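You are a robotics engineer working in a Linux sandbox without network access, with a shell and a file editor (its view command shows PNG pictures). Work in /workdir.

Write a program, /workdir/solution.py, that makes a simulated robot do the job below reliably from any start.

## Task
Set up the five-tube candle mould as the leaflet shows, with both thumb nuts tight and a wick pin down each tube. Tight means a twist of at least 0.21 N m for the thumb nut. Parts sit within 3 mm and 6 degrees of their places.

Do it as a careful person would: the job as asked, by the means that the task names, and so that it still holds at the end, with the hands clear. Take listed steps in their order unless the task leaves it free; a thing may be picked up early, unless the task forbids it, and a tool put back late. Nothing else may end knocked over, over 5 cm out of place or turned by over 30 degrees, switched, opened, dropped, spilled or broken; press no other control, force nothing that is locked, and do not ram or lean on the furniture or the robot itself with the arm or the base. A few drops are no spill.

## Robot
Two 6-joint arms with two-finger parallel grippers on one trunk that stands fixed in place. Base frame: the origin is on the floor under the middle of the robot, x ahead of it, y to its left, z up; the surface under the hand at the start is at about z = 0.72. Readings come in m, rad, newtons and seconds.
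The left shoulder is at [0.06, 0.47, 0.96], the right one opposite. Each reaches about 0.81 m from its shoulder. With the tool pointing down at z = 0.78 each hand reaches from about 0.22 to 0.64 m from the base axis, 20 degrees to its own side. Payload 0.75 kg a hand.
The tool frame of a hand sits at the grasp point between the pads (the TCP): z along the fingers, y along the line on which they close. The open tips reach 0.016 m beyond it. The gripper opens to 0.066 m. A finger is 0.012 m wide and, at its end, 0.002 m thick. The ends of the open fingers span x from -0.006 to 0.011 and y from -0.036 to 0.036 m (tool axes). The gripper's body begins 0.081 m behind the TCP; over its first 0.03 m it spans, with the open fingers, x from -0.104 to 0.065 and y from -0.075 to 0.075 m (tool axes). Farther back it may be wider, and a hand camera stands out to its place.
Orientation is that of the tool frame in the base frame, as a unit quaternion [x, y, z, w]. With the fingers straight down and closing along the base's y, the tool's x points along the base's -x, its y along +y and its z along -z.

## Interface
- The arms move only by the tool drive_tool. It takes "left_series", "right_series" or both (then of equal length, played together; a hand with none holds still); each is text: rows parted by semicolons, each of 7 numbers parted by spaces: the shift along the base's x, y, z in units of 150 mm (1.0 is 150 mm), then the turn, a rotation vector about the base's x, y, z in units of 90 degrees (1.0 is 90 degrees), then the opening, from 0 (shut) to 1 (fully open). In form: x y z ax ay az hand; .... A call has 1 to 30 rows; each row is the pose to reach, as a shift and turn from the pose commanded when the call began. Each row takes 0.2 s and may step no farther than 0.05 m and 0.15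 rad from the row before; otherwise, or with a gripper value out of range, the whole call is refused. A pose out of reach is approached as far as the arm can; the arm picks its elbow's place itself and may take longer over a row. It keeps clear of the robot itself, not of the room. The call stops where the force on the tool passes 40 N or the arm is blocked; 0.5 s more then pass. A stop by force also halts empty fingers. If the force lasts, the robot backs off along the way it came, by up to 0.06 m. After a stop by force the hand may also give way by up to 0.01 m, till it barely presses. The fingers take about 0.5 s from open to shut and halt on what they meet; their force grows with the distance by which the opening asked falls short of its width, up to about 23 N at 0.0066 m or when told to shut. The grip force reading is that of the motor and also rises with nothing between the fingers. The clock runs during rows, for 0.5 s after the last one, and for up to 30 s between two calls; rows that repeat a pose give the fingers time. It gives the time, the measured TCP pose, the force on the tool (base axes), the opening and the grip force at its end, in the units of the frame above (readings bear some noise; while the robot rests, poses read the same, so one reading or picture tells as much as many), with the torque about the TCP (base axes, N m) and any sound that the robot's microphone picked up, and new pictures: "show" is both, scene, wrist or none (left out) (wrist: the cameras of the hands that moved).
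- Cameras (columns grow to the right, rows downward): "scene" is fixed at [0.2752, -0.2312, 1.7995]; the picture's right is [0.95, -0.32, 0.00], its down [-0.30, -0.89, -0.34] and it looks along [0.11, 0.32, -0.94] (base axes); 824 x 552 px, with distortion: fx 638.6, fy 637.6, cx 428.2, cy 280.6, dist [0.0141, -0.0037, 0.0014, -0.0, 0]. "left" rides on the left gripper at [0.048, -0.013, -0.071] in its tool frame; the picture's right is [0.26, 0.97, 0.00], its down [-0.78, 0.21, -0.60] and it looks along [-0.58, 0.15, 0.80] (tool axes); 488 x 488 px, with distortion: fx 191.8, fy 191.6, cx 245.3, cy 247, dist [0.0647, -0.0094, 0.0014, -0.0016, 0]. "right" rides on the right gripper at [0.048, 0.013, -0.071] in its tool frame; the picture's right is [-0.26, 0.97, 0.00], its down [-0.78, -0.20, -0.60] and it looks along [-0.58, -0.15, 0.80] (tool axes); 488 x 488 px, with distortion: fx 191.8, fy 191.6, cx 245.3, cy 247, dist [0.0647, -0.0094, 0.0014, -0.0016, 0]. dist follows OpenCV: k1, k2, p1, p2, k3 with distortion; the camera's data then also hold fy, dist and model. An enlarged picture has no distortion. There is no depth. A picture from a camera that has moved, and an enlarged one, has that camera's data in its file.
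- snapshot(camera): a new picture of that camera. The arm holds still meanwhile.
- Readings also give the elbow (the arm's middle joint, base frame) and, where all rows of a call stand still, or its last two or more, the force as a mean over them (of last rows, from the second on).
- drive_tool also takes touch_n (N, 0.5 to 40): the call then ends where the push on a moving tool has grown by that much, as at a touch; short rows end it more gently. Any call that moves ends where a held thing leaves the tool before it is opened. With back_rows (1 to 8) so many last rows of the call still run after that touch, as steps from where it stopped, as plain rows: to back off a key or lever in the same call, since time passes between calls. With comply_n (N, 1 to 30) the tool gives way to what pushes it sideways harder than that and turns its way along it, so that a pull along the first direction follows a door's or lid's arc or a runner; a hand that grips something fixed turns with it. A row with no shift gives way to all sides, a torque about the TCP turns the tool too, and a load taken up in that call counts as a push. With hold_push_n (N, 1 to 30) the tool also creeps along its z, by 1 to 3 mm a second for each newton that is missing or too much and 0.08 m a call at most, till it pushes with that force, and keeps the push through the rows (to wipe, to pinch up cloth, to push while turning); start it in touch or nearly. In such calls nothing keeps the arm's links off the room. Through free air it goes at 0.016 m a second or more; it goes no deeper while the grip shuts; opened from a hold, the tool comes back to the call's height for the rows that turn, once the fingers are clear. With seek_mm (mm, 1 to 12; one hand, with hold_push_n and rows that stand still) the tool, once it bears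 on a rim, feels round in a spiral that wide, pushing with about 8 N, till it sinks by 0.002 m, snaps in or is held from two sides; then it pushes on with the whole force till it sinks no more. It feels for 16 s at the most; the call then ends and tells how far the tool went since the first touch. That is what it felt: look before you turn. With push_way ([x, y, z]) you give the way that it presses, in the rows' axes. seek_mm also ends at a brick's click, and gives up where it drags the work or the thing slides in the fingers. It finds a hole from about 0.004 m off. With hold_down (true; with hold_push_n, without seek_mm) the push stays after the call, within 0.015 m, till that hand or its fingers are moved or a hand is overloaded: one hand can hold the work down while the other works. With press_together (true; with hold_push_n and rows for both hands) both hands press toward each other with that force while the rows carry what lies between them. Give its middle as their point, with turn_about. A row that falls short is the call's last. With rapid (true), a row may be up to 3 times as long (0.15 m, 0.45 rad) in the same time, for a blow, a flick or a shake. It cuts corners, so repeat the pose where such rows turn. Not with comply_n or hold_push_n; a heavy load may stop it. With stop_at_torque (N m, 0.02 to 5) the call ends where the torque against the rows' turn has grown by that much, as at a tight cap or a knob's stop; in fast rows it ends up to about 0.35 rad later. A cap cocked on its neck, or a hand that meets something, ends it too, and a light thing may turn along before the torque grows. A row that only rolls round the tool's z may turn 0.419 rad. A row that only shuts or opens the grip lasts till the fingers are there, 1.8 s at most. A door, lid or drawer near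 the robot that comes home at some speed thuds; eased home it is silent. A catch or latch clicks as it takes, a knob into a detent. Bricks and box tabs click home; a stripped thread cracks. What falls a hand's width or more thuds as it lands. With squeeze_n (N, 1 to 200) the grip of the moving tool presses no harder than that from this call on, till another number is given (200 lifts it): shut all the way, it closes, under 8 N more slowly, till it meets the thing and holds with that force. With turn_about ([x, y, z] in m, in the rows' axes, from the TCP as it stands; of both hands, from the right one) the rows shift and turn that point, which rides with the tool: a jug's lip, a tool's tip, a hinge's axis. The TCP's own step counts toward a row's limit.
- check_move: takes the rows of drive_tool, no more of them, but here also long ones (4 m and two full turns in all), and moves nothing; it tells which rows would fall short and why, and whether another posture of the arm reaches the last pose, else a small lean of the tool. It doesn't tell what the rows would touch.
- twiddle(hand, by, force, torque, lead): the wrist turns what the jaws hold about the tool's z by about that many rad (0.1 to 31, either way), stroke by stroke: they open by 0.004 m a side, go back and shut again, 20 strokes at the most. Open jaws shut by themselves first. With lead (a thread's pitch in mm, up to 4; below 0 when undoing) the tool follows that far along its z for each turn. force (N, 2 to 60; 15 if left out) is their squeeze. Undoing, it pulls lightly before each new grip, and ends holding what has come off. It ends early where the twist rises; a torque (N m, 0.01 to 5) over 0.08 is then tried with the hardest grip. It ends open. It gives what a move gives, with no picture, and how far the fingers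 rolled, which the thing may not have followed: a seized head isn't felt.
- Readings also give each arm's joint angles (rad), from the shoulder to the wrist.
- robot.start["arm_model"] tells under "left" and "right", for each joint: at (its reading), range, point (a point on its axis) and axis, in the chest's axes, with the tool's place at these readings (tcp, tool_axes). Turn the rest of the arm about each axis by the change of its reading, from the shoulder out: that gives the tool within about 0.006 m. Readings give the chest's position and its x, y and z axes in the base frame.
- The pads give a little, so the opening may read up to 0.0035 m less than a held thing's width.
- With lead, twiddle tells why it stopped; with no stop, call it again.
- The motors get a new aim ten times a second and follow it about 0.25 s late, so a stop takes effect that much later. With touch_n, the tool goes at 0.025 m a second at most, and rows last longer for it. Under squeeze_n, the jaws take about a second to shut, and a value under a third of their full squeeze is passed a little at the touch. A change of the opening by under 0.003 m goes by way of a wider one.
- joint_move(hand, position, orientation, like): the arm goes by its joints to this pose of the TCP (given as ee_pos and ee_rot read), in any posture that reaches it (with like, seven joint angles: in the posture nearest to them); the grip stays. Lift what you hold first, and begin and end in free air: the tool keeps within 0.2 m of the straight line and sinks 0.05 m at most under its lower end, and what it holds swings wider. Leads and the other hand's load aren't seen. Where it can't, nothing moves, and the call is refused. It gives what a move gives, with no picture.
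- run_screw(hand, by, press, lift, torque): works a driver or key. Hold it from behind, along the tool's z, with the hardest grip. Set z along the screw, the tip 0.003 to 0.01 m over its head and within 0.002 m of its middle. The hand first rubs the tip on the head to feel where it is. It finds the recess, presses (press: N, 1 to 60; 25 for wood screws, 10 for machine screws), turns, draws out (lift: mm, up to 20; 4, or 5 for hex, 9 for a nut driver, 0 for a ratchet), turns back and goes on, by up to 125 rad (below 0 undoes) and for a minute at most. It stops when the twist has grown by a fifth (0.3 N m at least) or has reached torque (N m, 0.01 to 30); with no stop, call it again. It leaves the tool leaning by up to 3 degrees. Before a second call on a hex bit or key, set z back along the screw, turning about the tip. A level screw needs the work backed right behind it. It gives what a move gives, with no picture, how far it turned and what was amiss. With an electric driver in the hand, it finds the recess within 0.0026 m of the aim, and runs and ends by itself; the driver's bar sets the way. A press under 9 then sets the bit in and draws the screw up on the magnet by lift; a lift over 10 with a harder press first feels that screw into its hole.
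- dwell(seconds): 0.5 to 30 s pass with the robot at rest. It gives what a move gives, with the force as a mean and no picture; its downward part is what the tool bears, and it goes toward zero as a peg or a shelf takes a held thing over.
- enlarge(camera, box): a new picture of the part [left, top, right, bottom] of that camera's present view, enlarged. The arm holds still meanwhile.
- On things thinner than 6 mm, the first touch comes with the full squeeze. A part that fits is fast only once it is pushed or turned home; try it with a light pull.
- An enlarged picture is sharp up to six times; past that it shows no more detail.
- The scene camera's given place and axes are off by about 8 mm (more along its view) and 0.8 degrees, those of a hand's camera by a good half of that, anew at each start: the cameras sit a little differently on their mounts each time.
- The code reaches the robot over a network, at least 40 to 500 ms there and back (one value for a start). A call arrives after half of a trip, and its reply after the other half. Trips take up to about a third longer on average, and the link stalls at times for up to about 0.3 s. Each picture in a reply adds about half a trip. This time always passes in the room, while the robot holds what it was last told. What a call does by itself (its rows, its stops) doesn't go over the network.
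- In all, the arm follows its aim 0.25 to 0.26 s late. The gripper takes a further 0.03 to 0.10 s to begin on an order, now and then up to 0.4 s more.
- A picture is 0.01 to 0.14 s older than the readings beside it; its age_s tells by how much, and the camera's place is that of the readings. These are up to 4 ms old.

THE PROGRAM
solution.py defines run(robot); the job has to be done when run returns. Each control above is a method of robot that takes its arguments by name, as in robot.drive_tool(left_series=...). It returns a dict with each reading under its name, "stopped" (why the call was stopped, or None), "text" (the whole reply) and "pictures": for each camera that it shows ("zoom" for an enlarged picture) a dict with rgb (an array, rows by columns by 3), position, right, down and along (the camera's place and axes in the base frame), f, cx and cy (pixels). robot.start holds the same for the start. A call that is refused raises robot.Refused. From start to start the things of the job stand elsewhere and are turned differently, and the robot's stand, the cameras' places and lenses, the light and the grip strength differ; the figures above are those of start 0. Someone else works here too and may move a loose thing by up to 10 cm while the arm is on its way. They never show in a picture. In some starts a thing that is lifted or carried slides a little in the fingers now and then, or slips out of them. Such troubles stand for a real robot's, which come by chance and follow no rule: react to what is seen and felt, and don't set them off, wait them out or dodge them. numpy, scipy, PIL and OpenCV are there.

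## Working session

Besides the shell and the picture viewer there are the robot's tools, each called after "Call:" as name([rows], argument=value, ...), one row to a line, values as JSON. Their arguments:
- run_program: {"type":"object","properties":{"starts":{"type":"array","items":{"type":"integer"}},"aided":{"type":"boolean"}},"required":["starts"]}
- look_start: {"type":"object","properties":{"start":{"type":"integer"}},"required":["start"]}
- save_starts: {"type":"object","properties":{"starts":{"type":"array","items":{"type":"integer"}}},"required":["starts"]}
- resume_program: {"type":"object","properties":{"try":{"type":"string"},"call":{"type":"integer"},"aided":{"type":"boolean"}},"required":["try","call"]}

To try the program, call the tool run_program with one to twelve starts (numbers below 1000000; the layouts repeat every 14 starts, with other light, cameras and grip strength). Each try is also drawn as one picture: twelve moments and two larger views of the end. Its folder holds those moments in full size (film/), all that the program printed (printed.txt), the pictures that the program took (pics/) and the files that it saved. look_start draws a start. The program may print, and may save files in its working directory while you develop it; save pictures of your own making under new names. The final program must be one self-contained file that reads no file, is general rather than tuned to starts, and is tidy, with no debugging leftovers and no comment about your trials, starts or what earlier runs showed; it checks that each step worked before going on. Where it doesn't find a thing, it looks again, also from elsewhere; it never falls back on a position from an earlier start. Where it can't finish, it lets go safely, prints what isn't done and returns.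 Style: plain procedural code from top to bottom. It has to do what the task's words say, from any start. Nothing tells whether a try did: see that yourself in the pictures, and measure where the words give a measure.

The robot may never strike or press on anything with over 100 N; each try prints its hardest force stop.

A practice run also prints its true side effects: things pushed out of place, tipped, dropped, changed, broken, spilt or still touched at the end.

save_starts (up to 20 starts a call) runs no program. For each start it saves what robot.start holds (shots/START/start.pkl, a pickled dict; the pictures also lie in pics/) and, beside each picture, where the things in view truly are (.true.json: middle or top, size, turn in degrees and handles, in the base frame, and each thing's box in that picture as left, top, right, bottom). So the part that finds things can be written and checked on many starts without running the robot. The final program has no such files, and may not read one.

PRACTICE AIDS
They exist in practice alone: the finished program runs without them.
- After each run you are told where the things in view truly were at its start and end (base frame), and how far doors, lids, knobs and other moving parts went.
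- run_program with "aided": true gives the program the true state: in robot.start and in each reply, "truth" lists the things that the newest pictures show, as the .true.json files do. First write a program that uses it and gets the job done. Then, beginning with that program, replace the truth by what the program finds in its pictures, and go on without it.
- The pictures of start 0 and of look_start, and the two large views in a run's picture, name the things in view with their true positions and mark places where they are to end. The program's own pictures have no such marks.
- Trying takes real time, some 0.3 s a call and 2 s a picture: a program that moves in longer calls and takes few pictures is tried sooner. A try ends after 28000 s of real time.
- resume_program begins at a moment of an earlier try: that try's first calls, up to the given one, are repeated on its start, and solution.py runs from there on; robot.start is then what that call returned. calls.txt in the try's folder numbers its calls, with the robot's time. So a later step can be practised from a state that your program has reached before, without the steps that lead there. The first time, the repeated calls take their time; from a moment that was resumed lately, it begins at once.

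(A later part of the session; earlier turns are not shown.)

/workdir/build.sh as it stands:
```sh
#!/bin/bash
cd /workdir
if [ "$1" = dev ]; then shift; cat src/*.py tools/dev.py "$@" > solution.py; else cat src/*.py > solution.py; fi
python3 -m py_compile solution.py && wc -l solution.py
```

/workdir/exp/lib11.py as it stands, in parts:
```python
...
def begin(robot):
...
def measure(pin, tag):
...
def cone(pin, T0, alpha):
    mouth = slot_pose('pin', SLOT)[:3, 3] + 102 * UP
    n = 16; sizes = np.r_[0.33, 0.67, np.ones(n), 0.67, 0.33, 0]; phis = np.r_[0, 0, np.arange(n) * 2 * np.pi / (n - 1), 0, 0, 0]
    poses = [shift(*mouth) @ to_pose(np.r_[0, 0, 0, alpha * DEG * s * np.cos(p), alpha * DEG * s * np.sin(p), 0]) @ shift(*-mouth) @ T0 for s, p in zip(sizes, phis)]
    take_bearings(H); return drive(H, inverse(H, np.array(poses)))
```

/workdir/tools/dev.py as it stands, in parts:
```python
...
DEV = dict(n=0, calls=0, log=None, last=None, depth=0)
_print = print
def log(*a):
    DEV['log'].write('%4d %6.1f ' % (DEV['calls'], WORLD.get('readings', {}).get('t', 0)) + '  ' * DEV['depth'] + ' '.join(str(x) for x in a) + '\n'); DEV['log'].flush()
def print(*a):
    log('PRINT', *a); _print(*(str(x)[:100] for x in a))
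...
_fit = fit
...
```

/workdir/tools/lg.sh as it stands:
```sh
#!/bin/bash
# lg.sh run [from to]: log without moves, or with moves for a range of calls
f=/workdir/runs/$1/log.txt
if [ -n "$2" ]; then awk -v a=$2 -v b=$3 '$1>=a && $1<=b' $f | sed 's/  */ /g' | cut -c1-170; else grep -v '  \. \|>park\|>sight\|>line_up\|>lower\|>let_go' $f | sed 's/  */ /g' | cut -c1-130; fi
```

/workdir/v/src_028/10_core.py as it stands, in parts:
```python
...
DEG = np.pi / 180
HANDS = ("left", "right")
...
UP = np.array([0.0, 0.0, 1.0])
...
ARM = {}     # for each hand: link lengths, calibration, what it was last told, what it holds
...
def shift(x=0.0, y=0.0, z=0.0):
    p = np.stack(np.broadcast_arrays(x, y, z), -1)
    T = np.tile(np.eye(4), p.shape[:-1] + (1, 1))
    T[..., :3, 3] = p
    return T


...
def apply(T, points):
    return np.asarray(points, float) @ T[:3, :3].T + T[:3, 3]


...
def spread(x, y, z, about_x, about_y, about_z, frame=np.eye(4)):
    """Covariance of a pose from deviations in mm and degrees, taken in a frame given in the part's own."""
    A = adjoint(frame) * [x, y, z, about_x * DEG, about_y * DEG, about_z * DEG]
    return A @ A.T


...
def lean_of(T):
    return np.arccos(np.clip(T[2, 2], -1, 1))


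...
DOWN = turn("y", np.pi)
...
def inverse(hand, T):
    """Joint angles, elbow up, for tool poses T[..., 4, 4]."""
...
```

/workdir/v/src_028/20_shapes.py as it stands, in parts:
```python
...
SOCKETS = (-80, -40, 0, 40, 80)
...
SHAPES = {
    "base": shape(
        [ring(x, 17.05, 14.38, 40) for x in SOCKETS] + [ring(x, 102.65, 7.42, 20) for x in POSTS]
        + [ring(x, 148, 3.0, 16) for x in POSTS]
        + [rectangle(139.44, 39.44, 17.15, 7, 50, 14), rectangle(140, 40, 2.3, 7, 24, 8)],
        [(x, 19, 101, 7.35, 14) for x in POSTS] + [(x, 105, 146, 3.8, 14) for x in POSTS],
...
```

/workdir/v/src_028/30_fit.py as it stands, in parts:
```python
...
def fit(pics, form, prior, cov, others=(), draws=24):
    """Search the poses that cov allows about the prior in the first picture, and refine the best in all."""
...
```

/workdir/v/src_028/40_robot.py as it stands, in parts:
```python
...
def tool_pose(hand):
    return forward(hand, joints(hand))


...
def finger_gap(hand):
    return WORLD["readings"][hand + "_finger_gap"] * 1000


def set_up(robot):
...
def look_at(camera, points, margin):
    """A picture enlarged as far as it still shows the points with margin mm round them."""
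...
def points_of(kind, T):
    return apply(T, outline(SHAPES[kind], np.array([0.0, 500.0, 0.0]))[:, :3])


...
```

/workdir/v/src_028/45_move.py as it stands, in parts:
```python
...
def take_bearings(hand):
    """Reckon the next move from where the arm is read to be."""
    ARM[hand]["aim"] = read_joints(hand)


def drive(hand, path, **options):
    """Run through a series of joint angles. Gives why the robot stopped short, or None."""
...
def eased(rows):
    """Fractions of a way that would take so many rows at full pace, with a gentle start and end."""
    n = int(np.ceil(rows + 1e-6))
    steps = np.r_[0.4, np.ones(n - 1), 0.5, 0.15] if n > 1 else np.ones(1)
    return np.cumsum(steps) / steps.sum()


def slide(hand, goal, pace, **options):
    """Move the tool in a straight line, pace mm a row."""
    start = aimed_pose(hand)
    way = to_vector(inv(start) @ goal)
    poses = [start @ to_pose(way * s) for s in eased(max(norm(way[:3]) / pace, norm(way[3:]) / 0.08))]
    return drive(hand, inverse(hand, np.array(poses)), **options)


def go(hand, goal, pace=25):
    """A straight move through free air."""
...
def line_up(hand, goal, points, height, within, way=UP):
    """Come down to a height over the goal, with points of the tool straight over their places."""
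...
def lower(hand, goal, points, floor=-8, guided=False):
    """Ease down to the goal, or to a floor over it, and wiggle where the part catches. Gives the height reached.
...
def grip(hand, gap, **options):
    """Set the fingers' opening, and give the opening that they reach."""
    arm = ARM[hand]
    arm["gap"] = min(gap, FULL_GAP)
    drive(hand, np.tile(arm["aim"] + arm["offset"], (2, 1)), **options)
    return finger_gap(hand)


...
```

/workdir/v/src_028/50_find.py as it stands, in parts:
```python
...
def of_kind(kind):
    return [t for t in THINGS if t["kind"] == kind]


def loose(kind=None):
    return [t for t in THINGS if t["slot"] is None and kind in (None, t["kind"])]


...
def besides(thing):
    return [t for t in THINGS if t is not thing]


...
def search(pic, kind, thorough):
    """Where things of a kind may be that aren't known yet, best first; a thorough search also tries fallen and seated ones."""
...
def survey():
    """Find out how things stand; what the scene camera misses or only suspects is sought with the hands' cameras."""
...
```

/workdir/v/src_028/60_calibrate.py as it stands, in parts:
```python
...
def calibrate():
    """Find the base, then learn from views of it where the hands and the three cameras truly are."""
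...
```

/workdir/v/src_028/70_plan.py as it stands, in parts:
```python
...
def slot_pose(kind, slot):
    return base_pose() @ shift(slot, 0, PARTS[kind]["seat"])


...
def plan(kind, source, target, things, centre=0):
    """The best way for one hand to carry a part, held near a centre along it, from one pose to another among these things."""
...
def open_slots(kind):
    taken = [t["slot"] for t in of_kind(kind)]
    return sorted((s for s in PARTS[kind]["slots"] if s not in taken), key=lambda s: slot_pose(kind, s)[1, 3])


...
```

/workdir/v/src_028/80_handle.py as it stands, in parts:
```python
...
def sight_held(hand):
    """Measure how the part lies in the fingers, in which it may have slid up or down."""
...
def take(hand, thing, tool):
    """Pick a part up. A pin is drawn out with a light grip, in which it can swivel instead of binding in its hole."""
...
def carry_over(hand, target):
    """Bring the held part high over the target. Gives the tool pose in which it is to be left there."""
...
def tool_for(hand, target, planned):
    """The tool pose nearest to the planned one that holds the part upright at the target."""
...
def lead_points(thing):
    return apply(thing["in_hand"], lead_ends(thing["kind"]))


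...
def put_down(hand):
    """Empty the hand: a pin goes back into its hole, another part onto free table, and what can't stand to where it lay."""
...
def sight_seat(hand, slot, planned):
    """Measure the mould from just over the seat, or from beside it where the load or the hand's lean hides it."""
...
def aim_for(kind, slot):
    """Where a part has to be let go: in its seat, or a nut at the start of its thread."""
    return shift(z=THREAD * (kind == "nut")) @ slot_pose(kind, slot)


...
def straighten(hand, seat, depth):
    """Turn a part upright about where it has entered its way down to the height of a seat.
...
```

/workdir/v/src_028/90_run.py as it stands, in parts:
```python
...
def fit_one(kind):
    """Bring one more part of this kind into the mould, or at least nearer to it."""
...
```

```bash
cd /workdir; cat > tools/slides.py <<'E'
import sys,re,glob,numpy as np
for R in sys.argv[1:]:
  for run in sorted(glob.glob('/workdir/runs/%s_start*'%R)):
    L=open(run+'/log.txt').read().split('\n'); out=[]; kind=None; k=0
    for i,l in enumerate(L):
        if '>take ' in l: kind=l.split('>take ')[1].split()[1].split('@')[0]; k=0
        if '>sight_held' in l:
            k+=1; fs=[]
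            for m in L[i+1:i+5]:
                m=re.search(r'fit f\d+ score (\S+) n \d+ d \[(.*)\]',m)
                if m: fs.append((float(m[1]),np.array(m[2].split(),float)))
            if fs and k in (2,3) and kind in('seal','tube','nut','pin'):
                d=fs[0][1]
                if abs(d[2])>1.2 or np.hypot(d[3],d[4])>2.5 or (kind!='pin' and np.hypot(*d[:2])>1.5): out.append('%s%d%s'%(kind,k,d[[0,1,2,3,4]]))
    print(run[14:],*out[:4])
E
python3 tools/slides.py 023 028 | sed 's/  */ /g' | cut -c1-170; sed -n '/^def lower_pin/,/^def set_in/p' v/src_021/80_handle.py; sed -n '/^def lower(/,/^def grip/p' v/src_021/45_move.py
```

```text
023_start64
023_start65 seal2[ 0.3 0.3 -2.4 -0.1 -0.7] tube2[-0.1 0.5 -3.1 0.4 0. ]
023_start66
023_start67 seal2[ 0.1 0.2 -2.4 0.4 0.2] tube2[-0.6 -0.3 -3.2 -0.4 0.3]
023_start68 nut2[-0.2 0. -1.1 2.2 -1.6] nut3[ 0.1 0.3 0.3 2.9 -2.6]
023_start69
023_start70 seal2[-0.3 0. -3.1 0.1 -0.1] nut2[ 0.2 -0.6 -0.2 -2.8 -0.7]
023_start71
023_start72 pin2[ 1.3 4.7 1.6 1.9 -0.6]
023_start73 seal2[-0.2 0.1 -3.9 0.1 -0.1]
023_start74 pin2[ 0.2 -1.6 -1.3 -0.8 -0.2]
023_start75 seal2[ 0.1 -0. -2.8 0.1 -0.2] tube3[-0.1 0.6 -2.4 0.3 -0.1] pin2[-0. 4.7 -1.3 2.3 0.1]
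028_start100 tube2[ 2.6 0.3 -0.2 0.1 -1.8]
028_start101 tube2[-1.5 -1.3 -6.7 -1.3 1.5] tube3[ 0.8 0.7 1.8 0.9 -1.1] nut2[-0.3 0.6 -2.1 0.1 -0.3]
028_start103 nut2[-0.6 -0.4 -2.2 -1.7 2.6]
028_start104 nut2[ 0.4 -0.1 -0.1 -1.5 -3. ] pin2[ 5.7 1.4 0. 0.7 -2.8] pin3[ 5.3 3.6 0.2 1.8 -2.7]
028_start105
028_start106
028_start107 tube3[-1.2 1.4 0.3 0.5 0.5] nut2[-0.1 0.1 1.6 -0.2 -1.3]
028_start108 seal2[-0.1 0. -2.4 0.1 0. ] tube2[-0.1 0. -2.5 -0. -0.1] pin2[ 0.9 3.1 -1.3 1.7 -0.4]
028_start109 tube2[-1.3 1.3 -1.1 1.2 1.1] pin3[-0.6 7.2 -0. 3.6 0.3]
028_start88
028_start98 seal2[-0.2 0. -3.9 0.1 -0.1] seal2[-0.9 0.5 -2.5 0.7 1. ] nut2[ 0.3 -0.7 -0.3 -3. -1.1]
028_start99
def lower_pin(hand, slot, goal):
    """Lower a pin by its tip through the bar, then by its head, since it swivels in the fingers, into the seal."""
    thing = ARM[hand]["held"]
    height = 52 + lower(hand, shift(z=52) @ goal, lead_points(thing), (-40, PARTS["pin"]["depth"] - 56))
    for aside in (0, 1.5, -1.5):
        if 4 < height < 60:
            if height < 25:
                go(hand, shift(z=32) @ goal, 8)
            sight_mould(hand, shift(z=PARTS["pin"]["depth"]) @ aim_for("pin", slot))
            goal = tool_for(hand, aim_for("pin", slot), goal)
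            height = lower(hand, shift(*aside * goal[:2, 0]) @ goal, [PAD])
    return height


def set_in(hand, slot):
def lower(hand, goal, points, free=(0, 0)):
    """Ease down to the goal, faster between the free heights, and wiggle where the part catches.

    The soft arm presses with about 1 N for each mm that it is bent. Gives the height reached.
    """
    height, bent, radius = height_over(hand, goal, points), 0.0, 1.5
    while height > -8 and (bent < 4 or height > 2.2 and radius < 5):
        if bent < 4:
            step = 12 if free[0] + 12 < height < free[1] and bent < 1.5 else min(4, 6 - bent)
            stopped = step_down(hand, goal, points, height - step, 0.7 if bent < 1.5 else np.inf)
        else:
            step, stopped = 0, wiggle(hand, points, radius)
            radius += 0.7
        sunk = height - height_over(hand, goal, points)
        height, bent = height - sunk, max(bent + step - sunk, 0)
        if sunk > 2.5:
            bent, radius = min(bent, max(step - sunk, 0)), 1.5
        if stopped:
            break
    return height


def grip(hand, gap, **options):
```

```bash
cd /workdir; cat exp/lib11.py > exp/e11.py; cat >> exp/e11.py <<'E'
def main(robot):
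    pin = begin(robot); ih = pin['in_hand']; measure(pin, 'start'); measure(pin, 'start')
    T = tool_pose(H); y = T[:3, 1]
    h = (T @ pin['in_hand'] - slot_pose('pin', SLOT))[2, 3]
    keep = pin['in_hand']; pin['in_hand'] = ih
    T1 = tool_for(H, shift(z=h) @ slot_pose('pin', SLOT), T); T1[2, 3] = T[2, 3]; pin['in_hand'] = keep
    for alpha in (0.1, 5, 9, 13, 17, 22):
        s = cone(pin, T1, alpha); measure(pin, 'cone %d %s' % (alpha, s)); a = measure(pin, 'again')
        if abs(a @ y) < 1.7: break
E
./build.sh dev exp/e11.py
```

```text
2304 solution.py
```

Call:
resume_program(try="028_start104", call=951, aided=true)

```text
start 104: the program ran to its end; ended at 1599 s after 12 calls; force stops 0; side effects: tm pin0 is still touched; picture: runs/031_start104/film.png
truly, at the start (base frame, m): mould base middle [0.454, 0.072, 0.794], turned -93.0 degrees; tip seal middle [0.328, 0.092, 0.735], turned -3.0 degrees; mould tube middle [0.432, 0.475, 0.76], turned 9.0 degrees; wick pin middle [0.577, -0.145, 0.785], turned -110.0 degrees; tip seal middle [0.462, 0.322, 0.735], turned 121.0 degrees; mould tube middle [0.46, 0.387, 0.76], turned -73.0 degrees; wick pin middle [0.56, -0.192, 0.785], turned -110.0 degrees; tip seal middle [0.297, 0.186, 0.735], turned 107.0 degrees; mould tube middle [0.369, -0.029, 0.76], turned -162.0 degrees; wick pin middle [0.543, -0.239, 0.785], turned -110.0 degrees; tip seal middle [0.343, 0.34, 0.735], turned 21.0 degrees; mould tube middle [0.655, 0.282, 0.76], turned 90.0 degrees; wick pin middle [0.616, -0.186, 0.785], turned -110.0 degrees; tip seal middle [0.396, 0.268, 0.735], turned 55.0 degrees; mould tube middle [0.322, 0.237, 0.76], turned -127.0 degrees; wick pin middle [0.599, -0.233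, 0.785], turned -110.0 degrees
truly, at the end (base frame, m): mould base middle [0.455, 0.069, 0.794], turned -93.0 degrees; tip seal middle [0.451, -0.011, 0.745], turned -167.0 degrees; mould tube middle [0.46, 0.148, 0.788], turned -63.0 degrees; wick pin middle [0.455, 0.026, 0.876], turned -128.0 degrees; tip seal middle [0.458, 0.108, 0.745], turned 127.0 degrees; mould tube middle [0.458, 0.108, 0.788], turned -105.0 degrees; wick pin middle [0.56, -0.192, 0.785], turned -110.0 degrees; tip seal middle [0.453, 0.028, 0.745], turned 15.0 degrees; mould tube middle [0.451, -0.012, 0.788], turned -125.0 degrees; wick pin middle [0.543, -0.239, 0.785], turned -110.0 degrees; tip seal middle [0.46, 0.148, 0.745], turned -51.0 degrees; mould tube middle [0.456, 0.068, 0.788], turned 16.0 degrees; wick pin middle [0.616, -0.186, 0.785], turned -110.0 degrees; tip seal middle [0.455, 0.068, 0.745], turned -69.0 degrees; mould tube middle [0.453, 0.028, 0.788], turned -140.0 degrees; wick pin middle [0.599, -0.233, 0.785], turned -110.0 degrees
start #3 tool [453.4  27.1 939.4] off out 1.7 left -3.9 lean 0.6 0.9 h 63.6 g 12.4 sc 0.68 F [0. 1. 6.]
start #4 tool [453.4  27.1 939.4] off out 1.4 left -3.9 lean 0.6 0.9 h 63.9 g 12.4 sc 0.71 F [0. 1. 6.]
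cone 0 None #5 tool [449.7  25.4 933.8] off out -1.8 left -3.5 lean 1.1 1.2 h 65.3 g 12.4 sc 0.77 F [ -8. -12.  -1.]
again #6 tool [449.7  25.4 933.8] off out -0.2 left -3.9 lean 0.2 1.4 h 65.1 g 12.4 sc 0.81 F [ -8. -12.  -1.]
); measure(pin, 'cone %d %s' % (alpha, s)); a = measure(pin, 'again')
  File "solution.py", line 2295, in cone
    take_bearings(H); return drive(H, inverse(H, np.array(poses)))
                             ~~~~~^^^^^^^^^^^^^^^^^^^^^^^^^^^^^^^^
  File "solution.py", line 637, in drive
    raise Trouble("the %s has left the fingers" % thing["kind"])
<run_path>.Trouble: the pin has left the fingers

real 54 cpu 5 sim 1599
```

```bash
cd /workdir; cat exp/lib11.py > exp/e11.py; cat >> exp/e11.py <<'E'
def main(robot):
    pin = begin(robot); ih = pin['in_hand']; measure(pin, 'start')
    T = tool_pose(H); y = T[:3, 1]
    go(H, shift(z=2) @ T); grip(H, 0, squeeze_n=4); measure(pin, 'light')
    for s in (5, 10, 15, 20, 25, 30, 36):
        slide(H, shift(*s * y) @ T, 4); a = measure(pin, 'side %d' % s)
        if abs(a @ y) < 1.7: break
    slide(H, shift(*3 * y) @ T, 4); measure(pin, 'back'); measure(pin, 'back')
E
./build.sh dev exp/e11.py
```

```text
2303 solution.py
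```

Call:
resume_program(try="028_start104", call=951, aided=true)

```text
start 104: the program ran to its end; ended at 1611 s after 27 calls; force stops 0; side effects: tm pin0 is still touched; picture: runs/032_start104/film.png
truly, at the start (base frame, m): mould base middle [0.454, 0.072, 0.794], turned -93.0 degrees; tip seal middle [0.328, 0.092, 0.735], turned -3.0 degrees; mould tube middle [0.432, 0.475, 0.76], turned 9.0 degrees; wick pin middle [0.577, -0.145, 0.785], turned -110.0 degrees; tip seal middle [0.462, 0.322, 0.735], turned 121.0 degrees; mould tube middle [0.46, 0.387, 0.76], turned -73.0 degrees; wick pin middle [0.56, -0.192, 0.785], turned -110.0 degrees; tip seal middle [0.297, 0.186, 0.735], turned 107.0 degrees; mould tube middle [0.369, -0.029, 0.76], turned -162.0 degrees; wick pin middle [0.543, -0.239, 0.785], turned -110.0 degrees; tip seal middle [0.343, 0.34, 0.735], turned 21.0 degrees; mould tube middle [0.655, 0.282, 0.76], turned 90.0 degrees; wick pin middle [0.616, -0.186, 0.785], turned -110.0 degrees; tip seal middle [0.396, 0.268, 0.735], turned 55.0 degrees; mould tube middle [0.322, 0.237, 0.76], turned -127.0 degrees; wick pin middle [0.599, -0.233, 0.785], turned -110.0 degrees
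truly, at the end (base frame, m): mould base middle [0.455, 0.069, 0.794], turned -93.0 degrees; tip seal middle [0.451, -0.011, 0.745], turned -167.0 degrees; mould tube middle [0.46, 0.148, 0.788], turned -63.0 degrees; wick pin middle [0.456, 0.025, 0.876], turned -129.0 degrees; tip seal middle [0.458, 0.108, 0.745], turned 126.0 degrees; mould tube middle [0.458, 0.108, 0.788], turned -105.0 degrees; wick pin middle [0.56, -0.192, 0.785], turned -110.0 degrees; tip seal middle [0.453, 0.028, 0.745], turned 16.0 degrees; mould tube middle [0.451, -0.011, 0.788], turned -125.0 degrees; wick pin middle [0.543, -0.239, 0.785], turned -110.0 degrees; tip seal middle [0.46, 0.148, 0.745], turned -51.0 degrees; mould tube middle [0.456, 0.068, 0.788], turned 16.0 degrees; wick pin middle [0.616, -0.186, 0.785], turned -110.0 degrees; tip seal middle [0.455, 0.068, 0.745], turned -69.0 degrees; mould tube middle [0.453, 0.028, 0.788], turned -139.0 degrees; wick pin middle [0.599, -0.233, 0.785], turned -110.0 degrees
start #3 tool [453.4  27.1 939.4] off out 1.5 left -3.8 lean 0.8 0.9 h 63.6 g 12.4 sc 0.69 F [0. 1. 6.]
light #4 tool [452.  25. 936.] off out -1.9 left -3.4 lean 2.2 0.2 h 65.5 g 13.0 sc 0.74 F [-2. -3. -4.]
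side 5 #5 tool [454.   27.  933.2] off out 1.8 left -4.5 lean 1.8 1.0 h 63.1 g 13.0 sc 0.73 F [-5. -8.  0.]
side 10 #6 tool [452.1  30.5 932. ] off out 0.4 left -4.3 lean 2.8 4.0 h 61.9 g 13.0 sc 0.72 F [ -7. -11.  -1.]
side 15 #7 tool [451.5  33.5 930.4] off out -0.4 left -4.3 lean 4.0 5.6 h 61.0 g 11.9 sc 0.76 F [ -8. -14.   0.]
side 20 #8 tool [451.8  35.4 930.1] off out -1.4 left -4.0 lean 5.4 6.1 h 60.7 g 11.1 sc 0.72 F [ -7. -15.   0.]
side 25 #9 tool [452.8  37.2 930.1] off out -1.0 left -3.8 lean 6.0 6.5 h 59.8 g 10.6 sc 0.73 F [ -7. -17.  -0.]
side 30 #10 tool [454.1  38.8 930. ] off out -0.6 left -3.8 lean 7.0 6.5 h 58.6 g 11.1 sc 0.69 F [ -8. -18.  -2.]
side 36 #11 tool [455.8  40.7 930.1] off out -1.0 left -3.3 lean 8.7 6.6 h 57.4 g 10.8 sc 0.67 F [ -5. -17.  -2.]
back #12 tool [449.3  30.  928. ] off out -8.9 left -1.7 lean 6.8 2.4 h 53.4 g 10.8 sc 0.46 F [10. 16. -0.]
back #13 tool [449.3  30.  928. ] off out -6.6 left -2.9 lean 4.9 2.3 h 51.1 g 10.8 sc 0.42 F [10. 16. -0.]
real 79 cpu 9 sim 1609
```

```bash
cd /workdir; tools/lg.sh 028_start104 1418 1466 | awk '/ dr /{print} /fit f/{if(!s[$1]++)print}' | cut -c1-125; grep -c thud runs/028_start104/log.txt
```

```text
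1418 2452.9 fit f946 score 0.61 n 661 d [ 0.4 0.3 -0. 0. -0. -0.1]
1419 2452.9 fit f947 score 0.69 n 118 d [-0. -0.2 -0.5 -0. -0.1 -0. ]
1420 2455.5 . dr l [456.4 108.5 991.3] e [-0. -0.7 -4. ] [-0. 0.2 -0.1] F [ 12. -10. 3.] Mz -0.11 g 11.9 f 24 
1421 2457.0 . dr l [455.6 108.7 985. ] e [-1. -0.2 -1.2] [-0.1 0.1 -0.1] F [ 13. -10. 2.] Mz 0.01 g 11.7 f 23 
1422 2457.8 . dr l [456.6 109.1 985.1] e [0.4 0.1 0.1] [-0. -0.1 0. ] F [ 9. -6. -0.] Mz -0.07 g 11.7 f 23 
1423 2459.3 . dr l [456.6 108.6 983. ] e [ 0. -0.4 1.9] [-0.1 -0.1 -0. ] F [ 12. -10. 3.] Mz -0.07 g 11.7 f 23 
1424 2460.8 . dr l [456.8 108.5 978.9] e [ 0.1 -0.2 -0. ] [-0.1 -0.1 0. ] F [11. -9. 1.] Mz -0.05 g 11.7 f 23 
1425 2462.2 . dr l [456.1 108.6 975.7] e [-0.2 -0.4 0.7] [ 0.2 -0.3 -0.1] F [ 9. -7. 2.] Mz -0.07 g 11.7 f 23 
1426 2462.2 fit f951 score 0.60 n 87 d [ 0.8 0.8 -0. 0.4 -0.4 0. ]
1427 2464.6 . dr l [455.9 108.3 962.9] e [-0.2 -0.3 -0.8] [ 0. 0.2 -0. ] F [-2. 2. 2.] Mz 0.02 g 11.7 f 23 
1428 2466.5 . dr l [455.8 107.9 952. ] e [-0.2 -0.3 1.1] [-0. 0. -0.] F [ 0. -0. 3.] Mz 0.02 g 11.7 f 23 
1429 2468.4 . dr l [455.5 108.1 940. ] e [-0.3 0.2 0. ] [-0.1 -0.1 -0.1] F [ 1. -1. 3.] Mz 0.09 g 11.7 f 22 
1430 2470.2 . dr l [455.5 108.3 925.9] e [ 0. 0.2 -2. ] [ 0. 0. -0.] F [-3. 4. 2.] Mz -0.04 g 11.7 f 23 
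1431 2472.1 . dr l [456.2 108.3 915.6] e [ 0.7 -0. 1.6] [ 0.3 0.1 -0. ] F [-0. -0. 3.] Mz -0.04 g 11.7 f 23 
1432 2473.5 . dr l [455.9 108.3 911.8] e [-0.3 0. 0.2] [-0. -0. -0.] F [ 2. -0. 4.] Mz -0.02 g 11.7 f 23 
1433 2475.4 . dr l [455.9 108.4 899.6] e [ 0. 0.1 -0.1] [-0.2 -0.2 0.2] F [ 2. -0. 3.] Mz -0.09 g 11.7 f 23 
1434 2476.9 . dr l [456. 108.3 895.3] e [ 0.1 -0.1 -0.3] [ 0.1 -0.1 -0.1] F [ 2. -0. 2.] Mz -0.08 g 11.7 f 23 
1435 2478.3 . dr l [456.2 108.2 891.4] e [ 0.2 -0.1 0.2] [-0. -0. -0.] F [ 0. -0. 3.] Mz -0.05 g 11.7 f 24 
1436 2479.8 . dr l [455.9 108.5 888.5] e [-0.3 0.3 1.1] [-0.1 -0.1 -0. ] F [1. 0. 4.] Mz -0.06 g 11.7 f 22 
1437 2481.2 . dr l [456.3 108.2 884. ] e [ 0.4 -0.3 -0.6] [ 0.1 0.1 -0. ] F [ 1. -1. 4.] Mz 0.0 g 11.7 f 23 
1438 2482.7 . dr l [456.2 108.4 879.9] e [-0.1 0.3 -0. ] [-0.1 -0.1 0. ] F [ 1. -1. 3.] Mz -0.02 g 11.7 f 23 
1439 2484.2 . dr l [456.3 108.3 878.2] e [ 0.1 -0.1 2.3] [-0.1 -0.1 -0. ] F [ 1. -1. 5.] Mz -0.05 g 11.7 f 23 
1440 2485.0 . dr l [456.5 108.6 874.8] e [0.2 0.3 0.2] [0.1 0.1 0.1] F [-1. 1. 6.] Mz 0.03 g 11.7 f 23 
1441 2486.5 . dr l [457.3 108.1 874.6] e [ 0.8 -0.5 3.8] [-0.2 -0.2 0. ] F [ 1. -1. 12.] Mz 0.05 g 11.8 f 23 
1442 2487.3 . dr l [457.3 108.1 874.7] e [-0. 0. -1.9] [0. 0. 0.1] F [ 2. -2. -1.] Mz -0.1 g 11.8 f 24 
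1443 2488.6 . dr l [457.3 108.1 874.9] e [-0.1 -0. -1.7] [ 0. -0. 0.1] F [ 2. -1. -2.] Mz -0.09 g 19.9 f 0 
1444 2490.7 . dr l [456.2 109.2 902.4] e [-1.2 1.1 -7.2] [0.5 0.4 0. ] F [ 0. 0. -5.] Mz 0.04 g 19.9 f 0 
1445 2490.7 fit f955 score 0.55 n 56 d [ 0.1 0.2 0.1 -0. 0.3 -0. ]
1446 2492.2 . dr l [455.8 109. 912.7] e [-0.3 -0.2 -1.2] [-0. 0.1 -0.1] F [ 0. -2. -4.] Mz 0.08 g 19.9 f 0 
1447 2496.7 . dr l [ 61.1 199. 1002.1] e [ 1.1 -1. 2.1] [-0.2 0.2 0.5] F [-0. -7. 1.] Mz -0.06 g 19.9 f 0 
1448 2502.0 . dr r [ 557.6 -193.5 914.1] e [ 0.7 1.6 -1. ] [-0.2 0.4 -0.3] F [-8. -2. 1.] Mz 0.0 g 26.5 f 0 
1449 2502.9 . dr r [ 557.3 -194.3 902.1] e [0.5 0.7 1.9] [ 0.1 -0.3 -0.1] F [0. 1. 3.] Mz 0.03 g 26.5 f 0 
1450 2502.9 fit f956 score 0.74 n 93 d [-0.9 0.9 0.1 -0.1 0.8 0. ]
1451 2504.8 . dr r [ 557.2 -194. 872.3] e [-0.2 -0.2 -0. ] [ 0.2 -0.3 0. ] F [1. 0. 3.] Mz 0.03 g 26.5 f 0 
1452 2504.8 fit f957 score 0.74 n 97 d [ 1. 1. 0.9 0.5 -0.6 -0. ]
1453 2506.5 . dr r [ 557. -194.4 860. ] e [-0.4 -0.5 -1.1] [-0.2 0.2 0. ] F [-1. 0. 3.] Mz 0.04 g 26.5 f 0 
1454 2508.2 . dr r [ 557.8 -193.8 853.1] e [0.8 0.6 1.2] [ 0.1 -0.2 0.2] F [0. 0. 4.] Mz 0.08 g 26.5 f 0 
1455 2509.0 . dr r [ 557.6 -194.2 850.9] e [-0.2 -0.4 -0.7] [ 0. 0.1 -0.1] F [2. 1. 3.] Mz 0.02 g 26.5 f 0 
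1456 2511.1 . dr r [ 557.1 -195.2 848.4] e [-0.8 -1.4 -3.2] [-0.3 0.5 -0.4] F [-2. -2. 3.] Mz 0.04 g 12.2 f 5 
1457 2512.8 . dr r [ 558.4 -193.5 866.8] e [0.9 0.4 0.7] [ 0.2 0. -0.1] F [ 5. 3. -4.] Mz 0.01 g 12.2 f 5 
1458 2514.4 . dr r [ 556.8 -194.3 885.6] e [-0.7 -0.3 -0.5] [-0.1 0. 0.2] F [ 1. -0. -6.] Mz 0.0 g 12.1 f 5 
1459 2516.1 . dr r [ 557.4 -193.8 905.9] e [-0. 0.2 -0.2] [ 0.1 -0.1 0. ] F [ 0. 0. -6.] Mz 0.01 g 12.1 f 5 
1460 2517.1 . dr r [ 557.7 -194.1 906.7] e [ 0.3 -0.1 0.6] [ 0. -0.2 0. ] F [ 1. -0. -5.] Mz -0.04 g 11.3 f 24 
1461 2517.1 fit f958 score 0.73 n 102 d [ 0.6 -0.7 2.4 -0.7 0.1 -0. ]
1462 2519.8 . dr r [ 557.7 -194. 1019.1] e [-0. 0.1 -1. ] [ 0.1 0. -0.2] F [ 2. -1. -4.] Mz 0.01 g 11.3 f 24 
1463 2523.0 . dr r [ 450.6 66.1 1021.9] e [ 0.8 -0.1 1.7] [0. 0.1 0.3] F [ -9. -14. -4.] Mz 0.08 g 11.2 f 24 
1464 2523.0 fit f962 score 0.77 n 102 d [-0.1 -0.1 -0. -0.1 0.1 -0. ]
1465 2525.3 . dr r [ 423.9 38.5 1002.5] e [ 0.3 0.1 -1.1] [ 0. 0.2 -0.1] F [10. 11. 2.] Mz 0.06 g 11.2 f 24 
1466 2525.3 fit f966 score 0.61 n 698 d [-0.6 -0.4 -0.5 0.1 -0.2 0.2]
0
```

```bash
cd /workdir; cat > exp/e12.py <<'E'
def main(robot):
    t0 = time.time(); set_up(robot); calibrate(); survey()
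    for kind in ('trough', 'bar'):
        for i in range(4):
            if open_slots(kind):
                try:
                    for h in HANDS:
                        if ARM[h]['held']: put_down(h)
                    fit_one(kind)
                except Trouble as e:
                    print('Setback', e); survey()
            if time.time() - t0 > 1100: return
        if open_slots(kind): return
    way, pin, slot = min(((plan('pin', t['pose'], slot_pose('pin', s), besides(t)), t, s) for t in loose('pin') for s in (SOCKETS[0], SOCKETS[1], SOCKETS[-1])), key=lambda w: w[0]['cost'])
    H = way['hand']; take(H, pin, way['take'])
    planned = carry_over(H, slot_pose('pin', slot)); sight_seat(H, slot, planned); sight_held(H)
    goal = tool_for(H, aim_for('pin', slot), planned); seat = (goal @ pin['in_hand'])[2, 3]
    line_up(H, goal, lead_points(pin), 108.5, 0.9); lower(H, goal, lead_points(pin), 99)
    goal, height = straighten(H, seat, 106)
    if height > 102: return print('not in')
    rnd = np.random.default_rng(int(goal[0, 3] * 100)); n = dict(A=0, B=0, C=0); g0 = finger_gap(H); y = goal[:3, 1]; x = np.cross(y, UP)
    _print('in at %.0f s, lean %.0f' % (time.time() - t0, lean_of(goal @ DOWN) / DEG))
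    def rows(hs, pace, rest):
        out = []
        for a, b in zip(hs, hs[1:]): out += list(a + (b - a) * eased(abs(b - a) / pace)) + [b] * rest
        return out
    R = dict(A=rows([96, 84, 72, 60], 4, 2) + rows([60, 96], 4, 0), B=rows([96, 52, 96, 52, 96, 52, 96], 16, 1)); R['C'] = R['A']
    while time.time() - t0 < 1650:
        c = 'ABC'[rnd.integers(3)]
        off = rnd.uniform(-1.2, 1.2) * x + (rnd.uniform(-1.5, 1.5) if c != 'C' else rnd.choice([-6, 6])) * y
        take_bearings(H); n[c] += 1
        try:
            drive(H, inverse(H, np.array([shift(*off + h * UP) @ goal for h in R[c]])))
        except Trouble as e: _print('EVENT', c, n, e); break
        pose = tool_pose(H) @ pin['in_hand']; mouth = slot_pose('pin', slot) @ shift(z=103)
        pic = look_at(H, points_of('pin', pose), 25)
        f = fit([pic], SHAPES['pin'], pose, spread(1.5, 1, 3, 3, 3, 1, shift(z=116)), besides(pin), 60); P = f['pose']
        b = _fit([pic], SHAPES['bar'], of_kind('bar')[0]['pose'], spread(2, 2, 1, .3, .3, .5), [pin])
        at = apply(P, (mouth[2, 3] - P[2, 3]) * UP) - mouth[:3, 3]
        log('CYC', c, 'out %.1f left %.1f h %.1f g %.1f sc %.2f bar %.2f' % (at @ x, at @ y, P[2, 3] - seat, finger_gap(H), f['score'], b['score']))
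        if abs(at @ y) > 3 or abs(finger_gap(H) - g0) > 0.55 or b['score'] < 0.3:
            _print('EVENT', c, n, 'f%03d' % DEV['n'], at.round(1), finger_gap(H) - g0); break
    else: _print('NONE', n)
    cv2.imwrite('end.jpg', look_at(H, slot_pose('pin', slot)[:3, 3] + 115 * UP, 30)['rgb'][..., ::-1])
E
./build.sh dev exp/e12.py
```

```text
2312 solution.py
```

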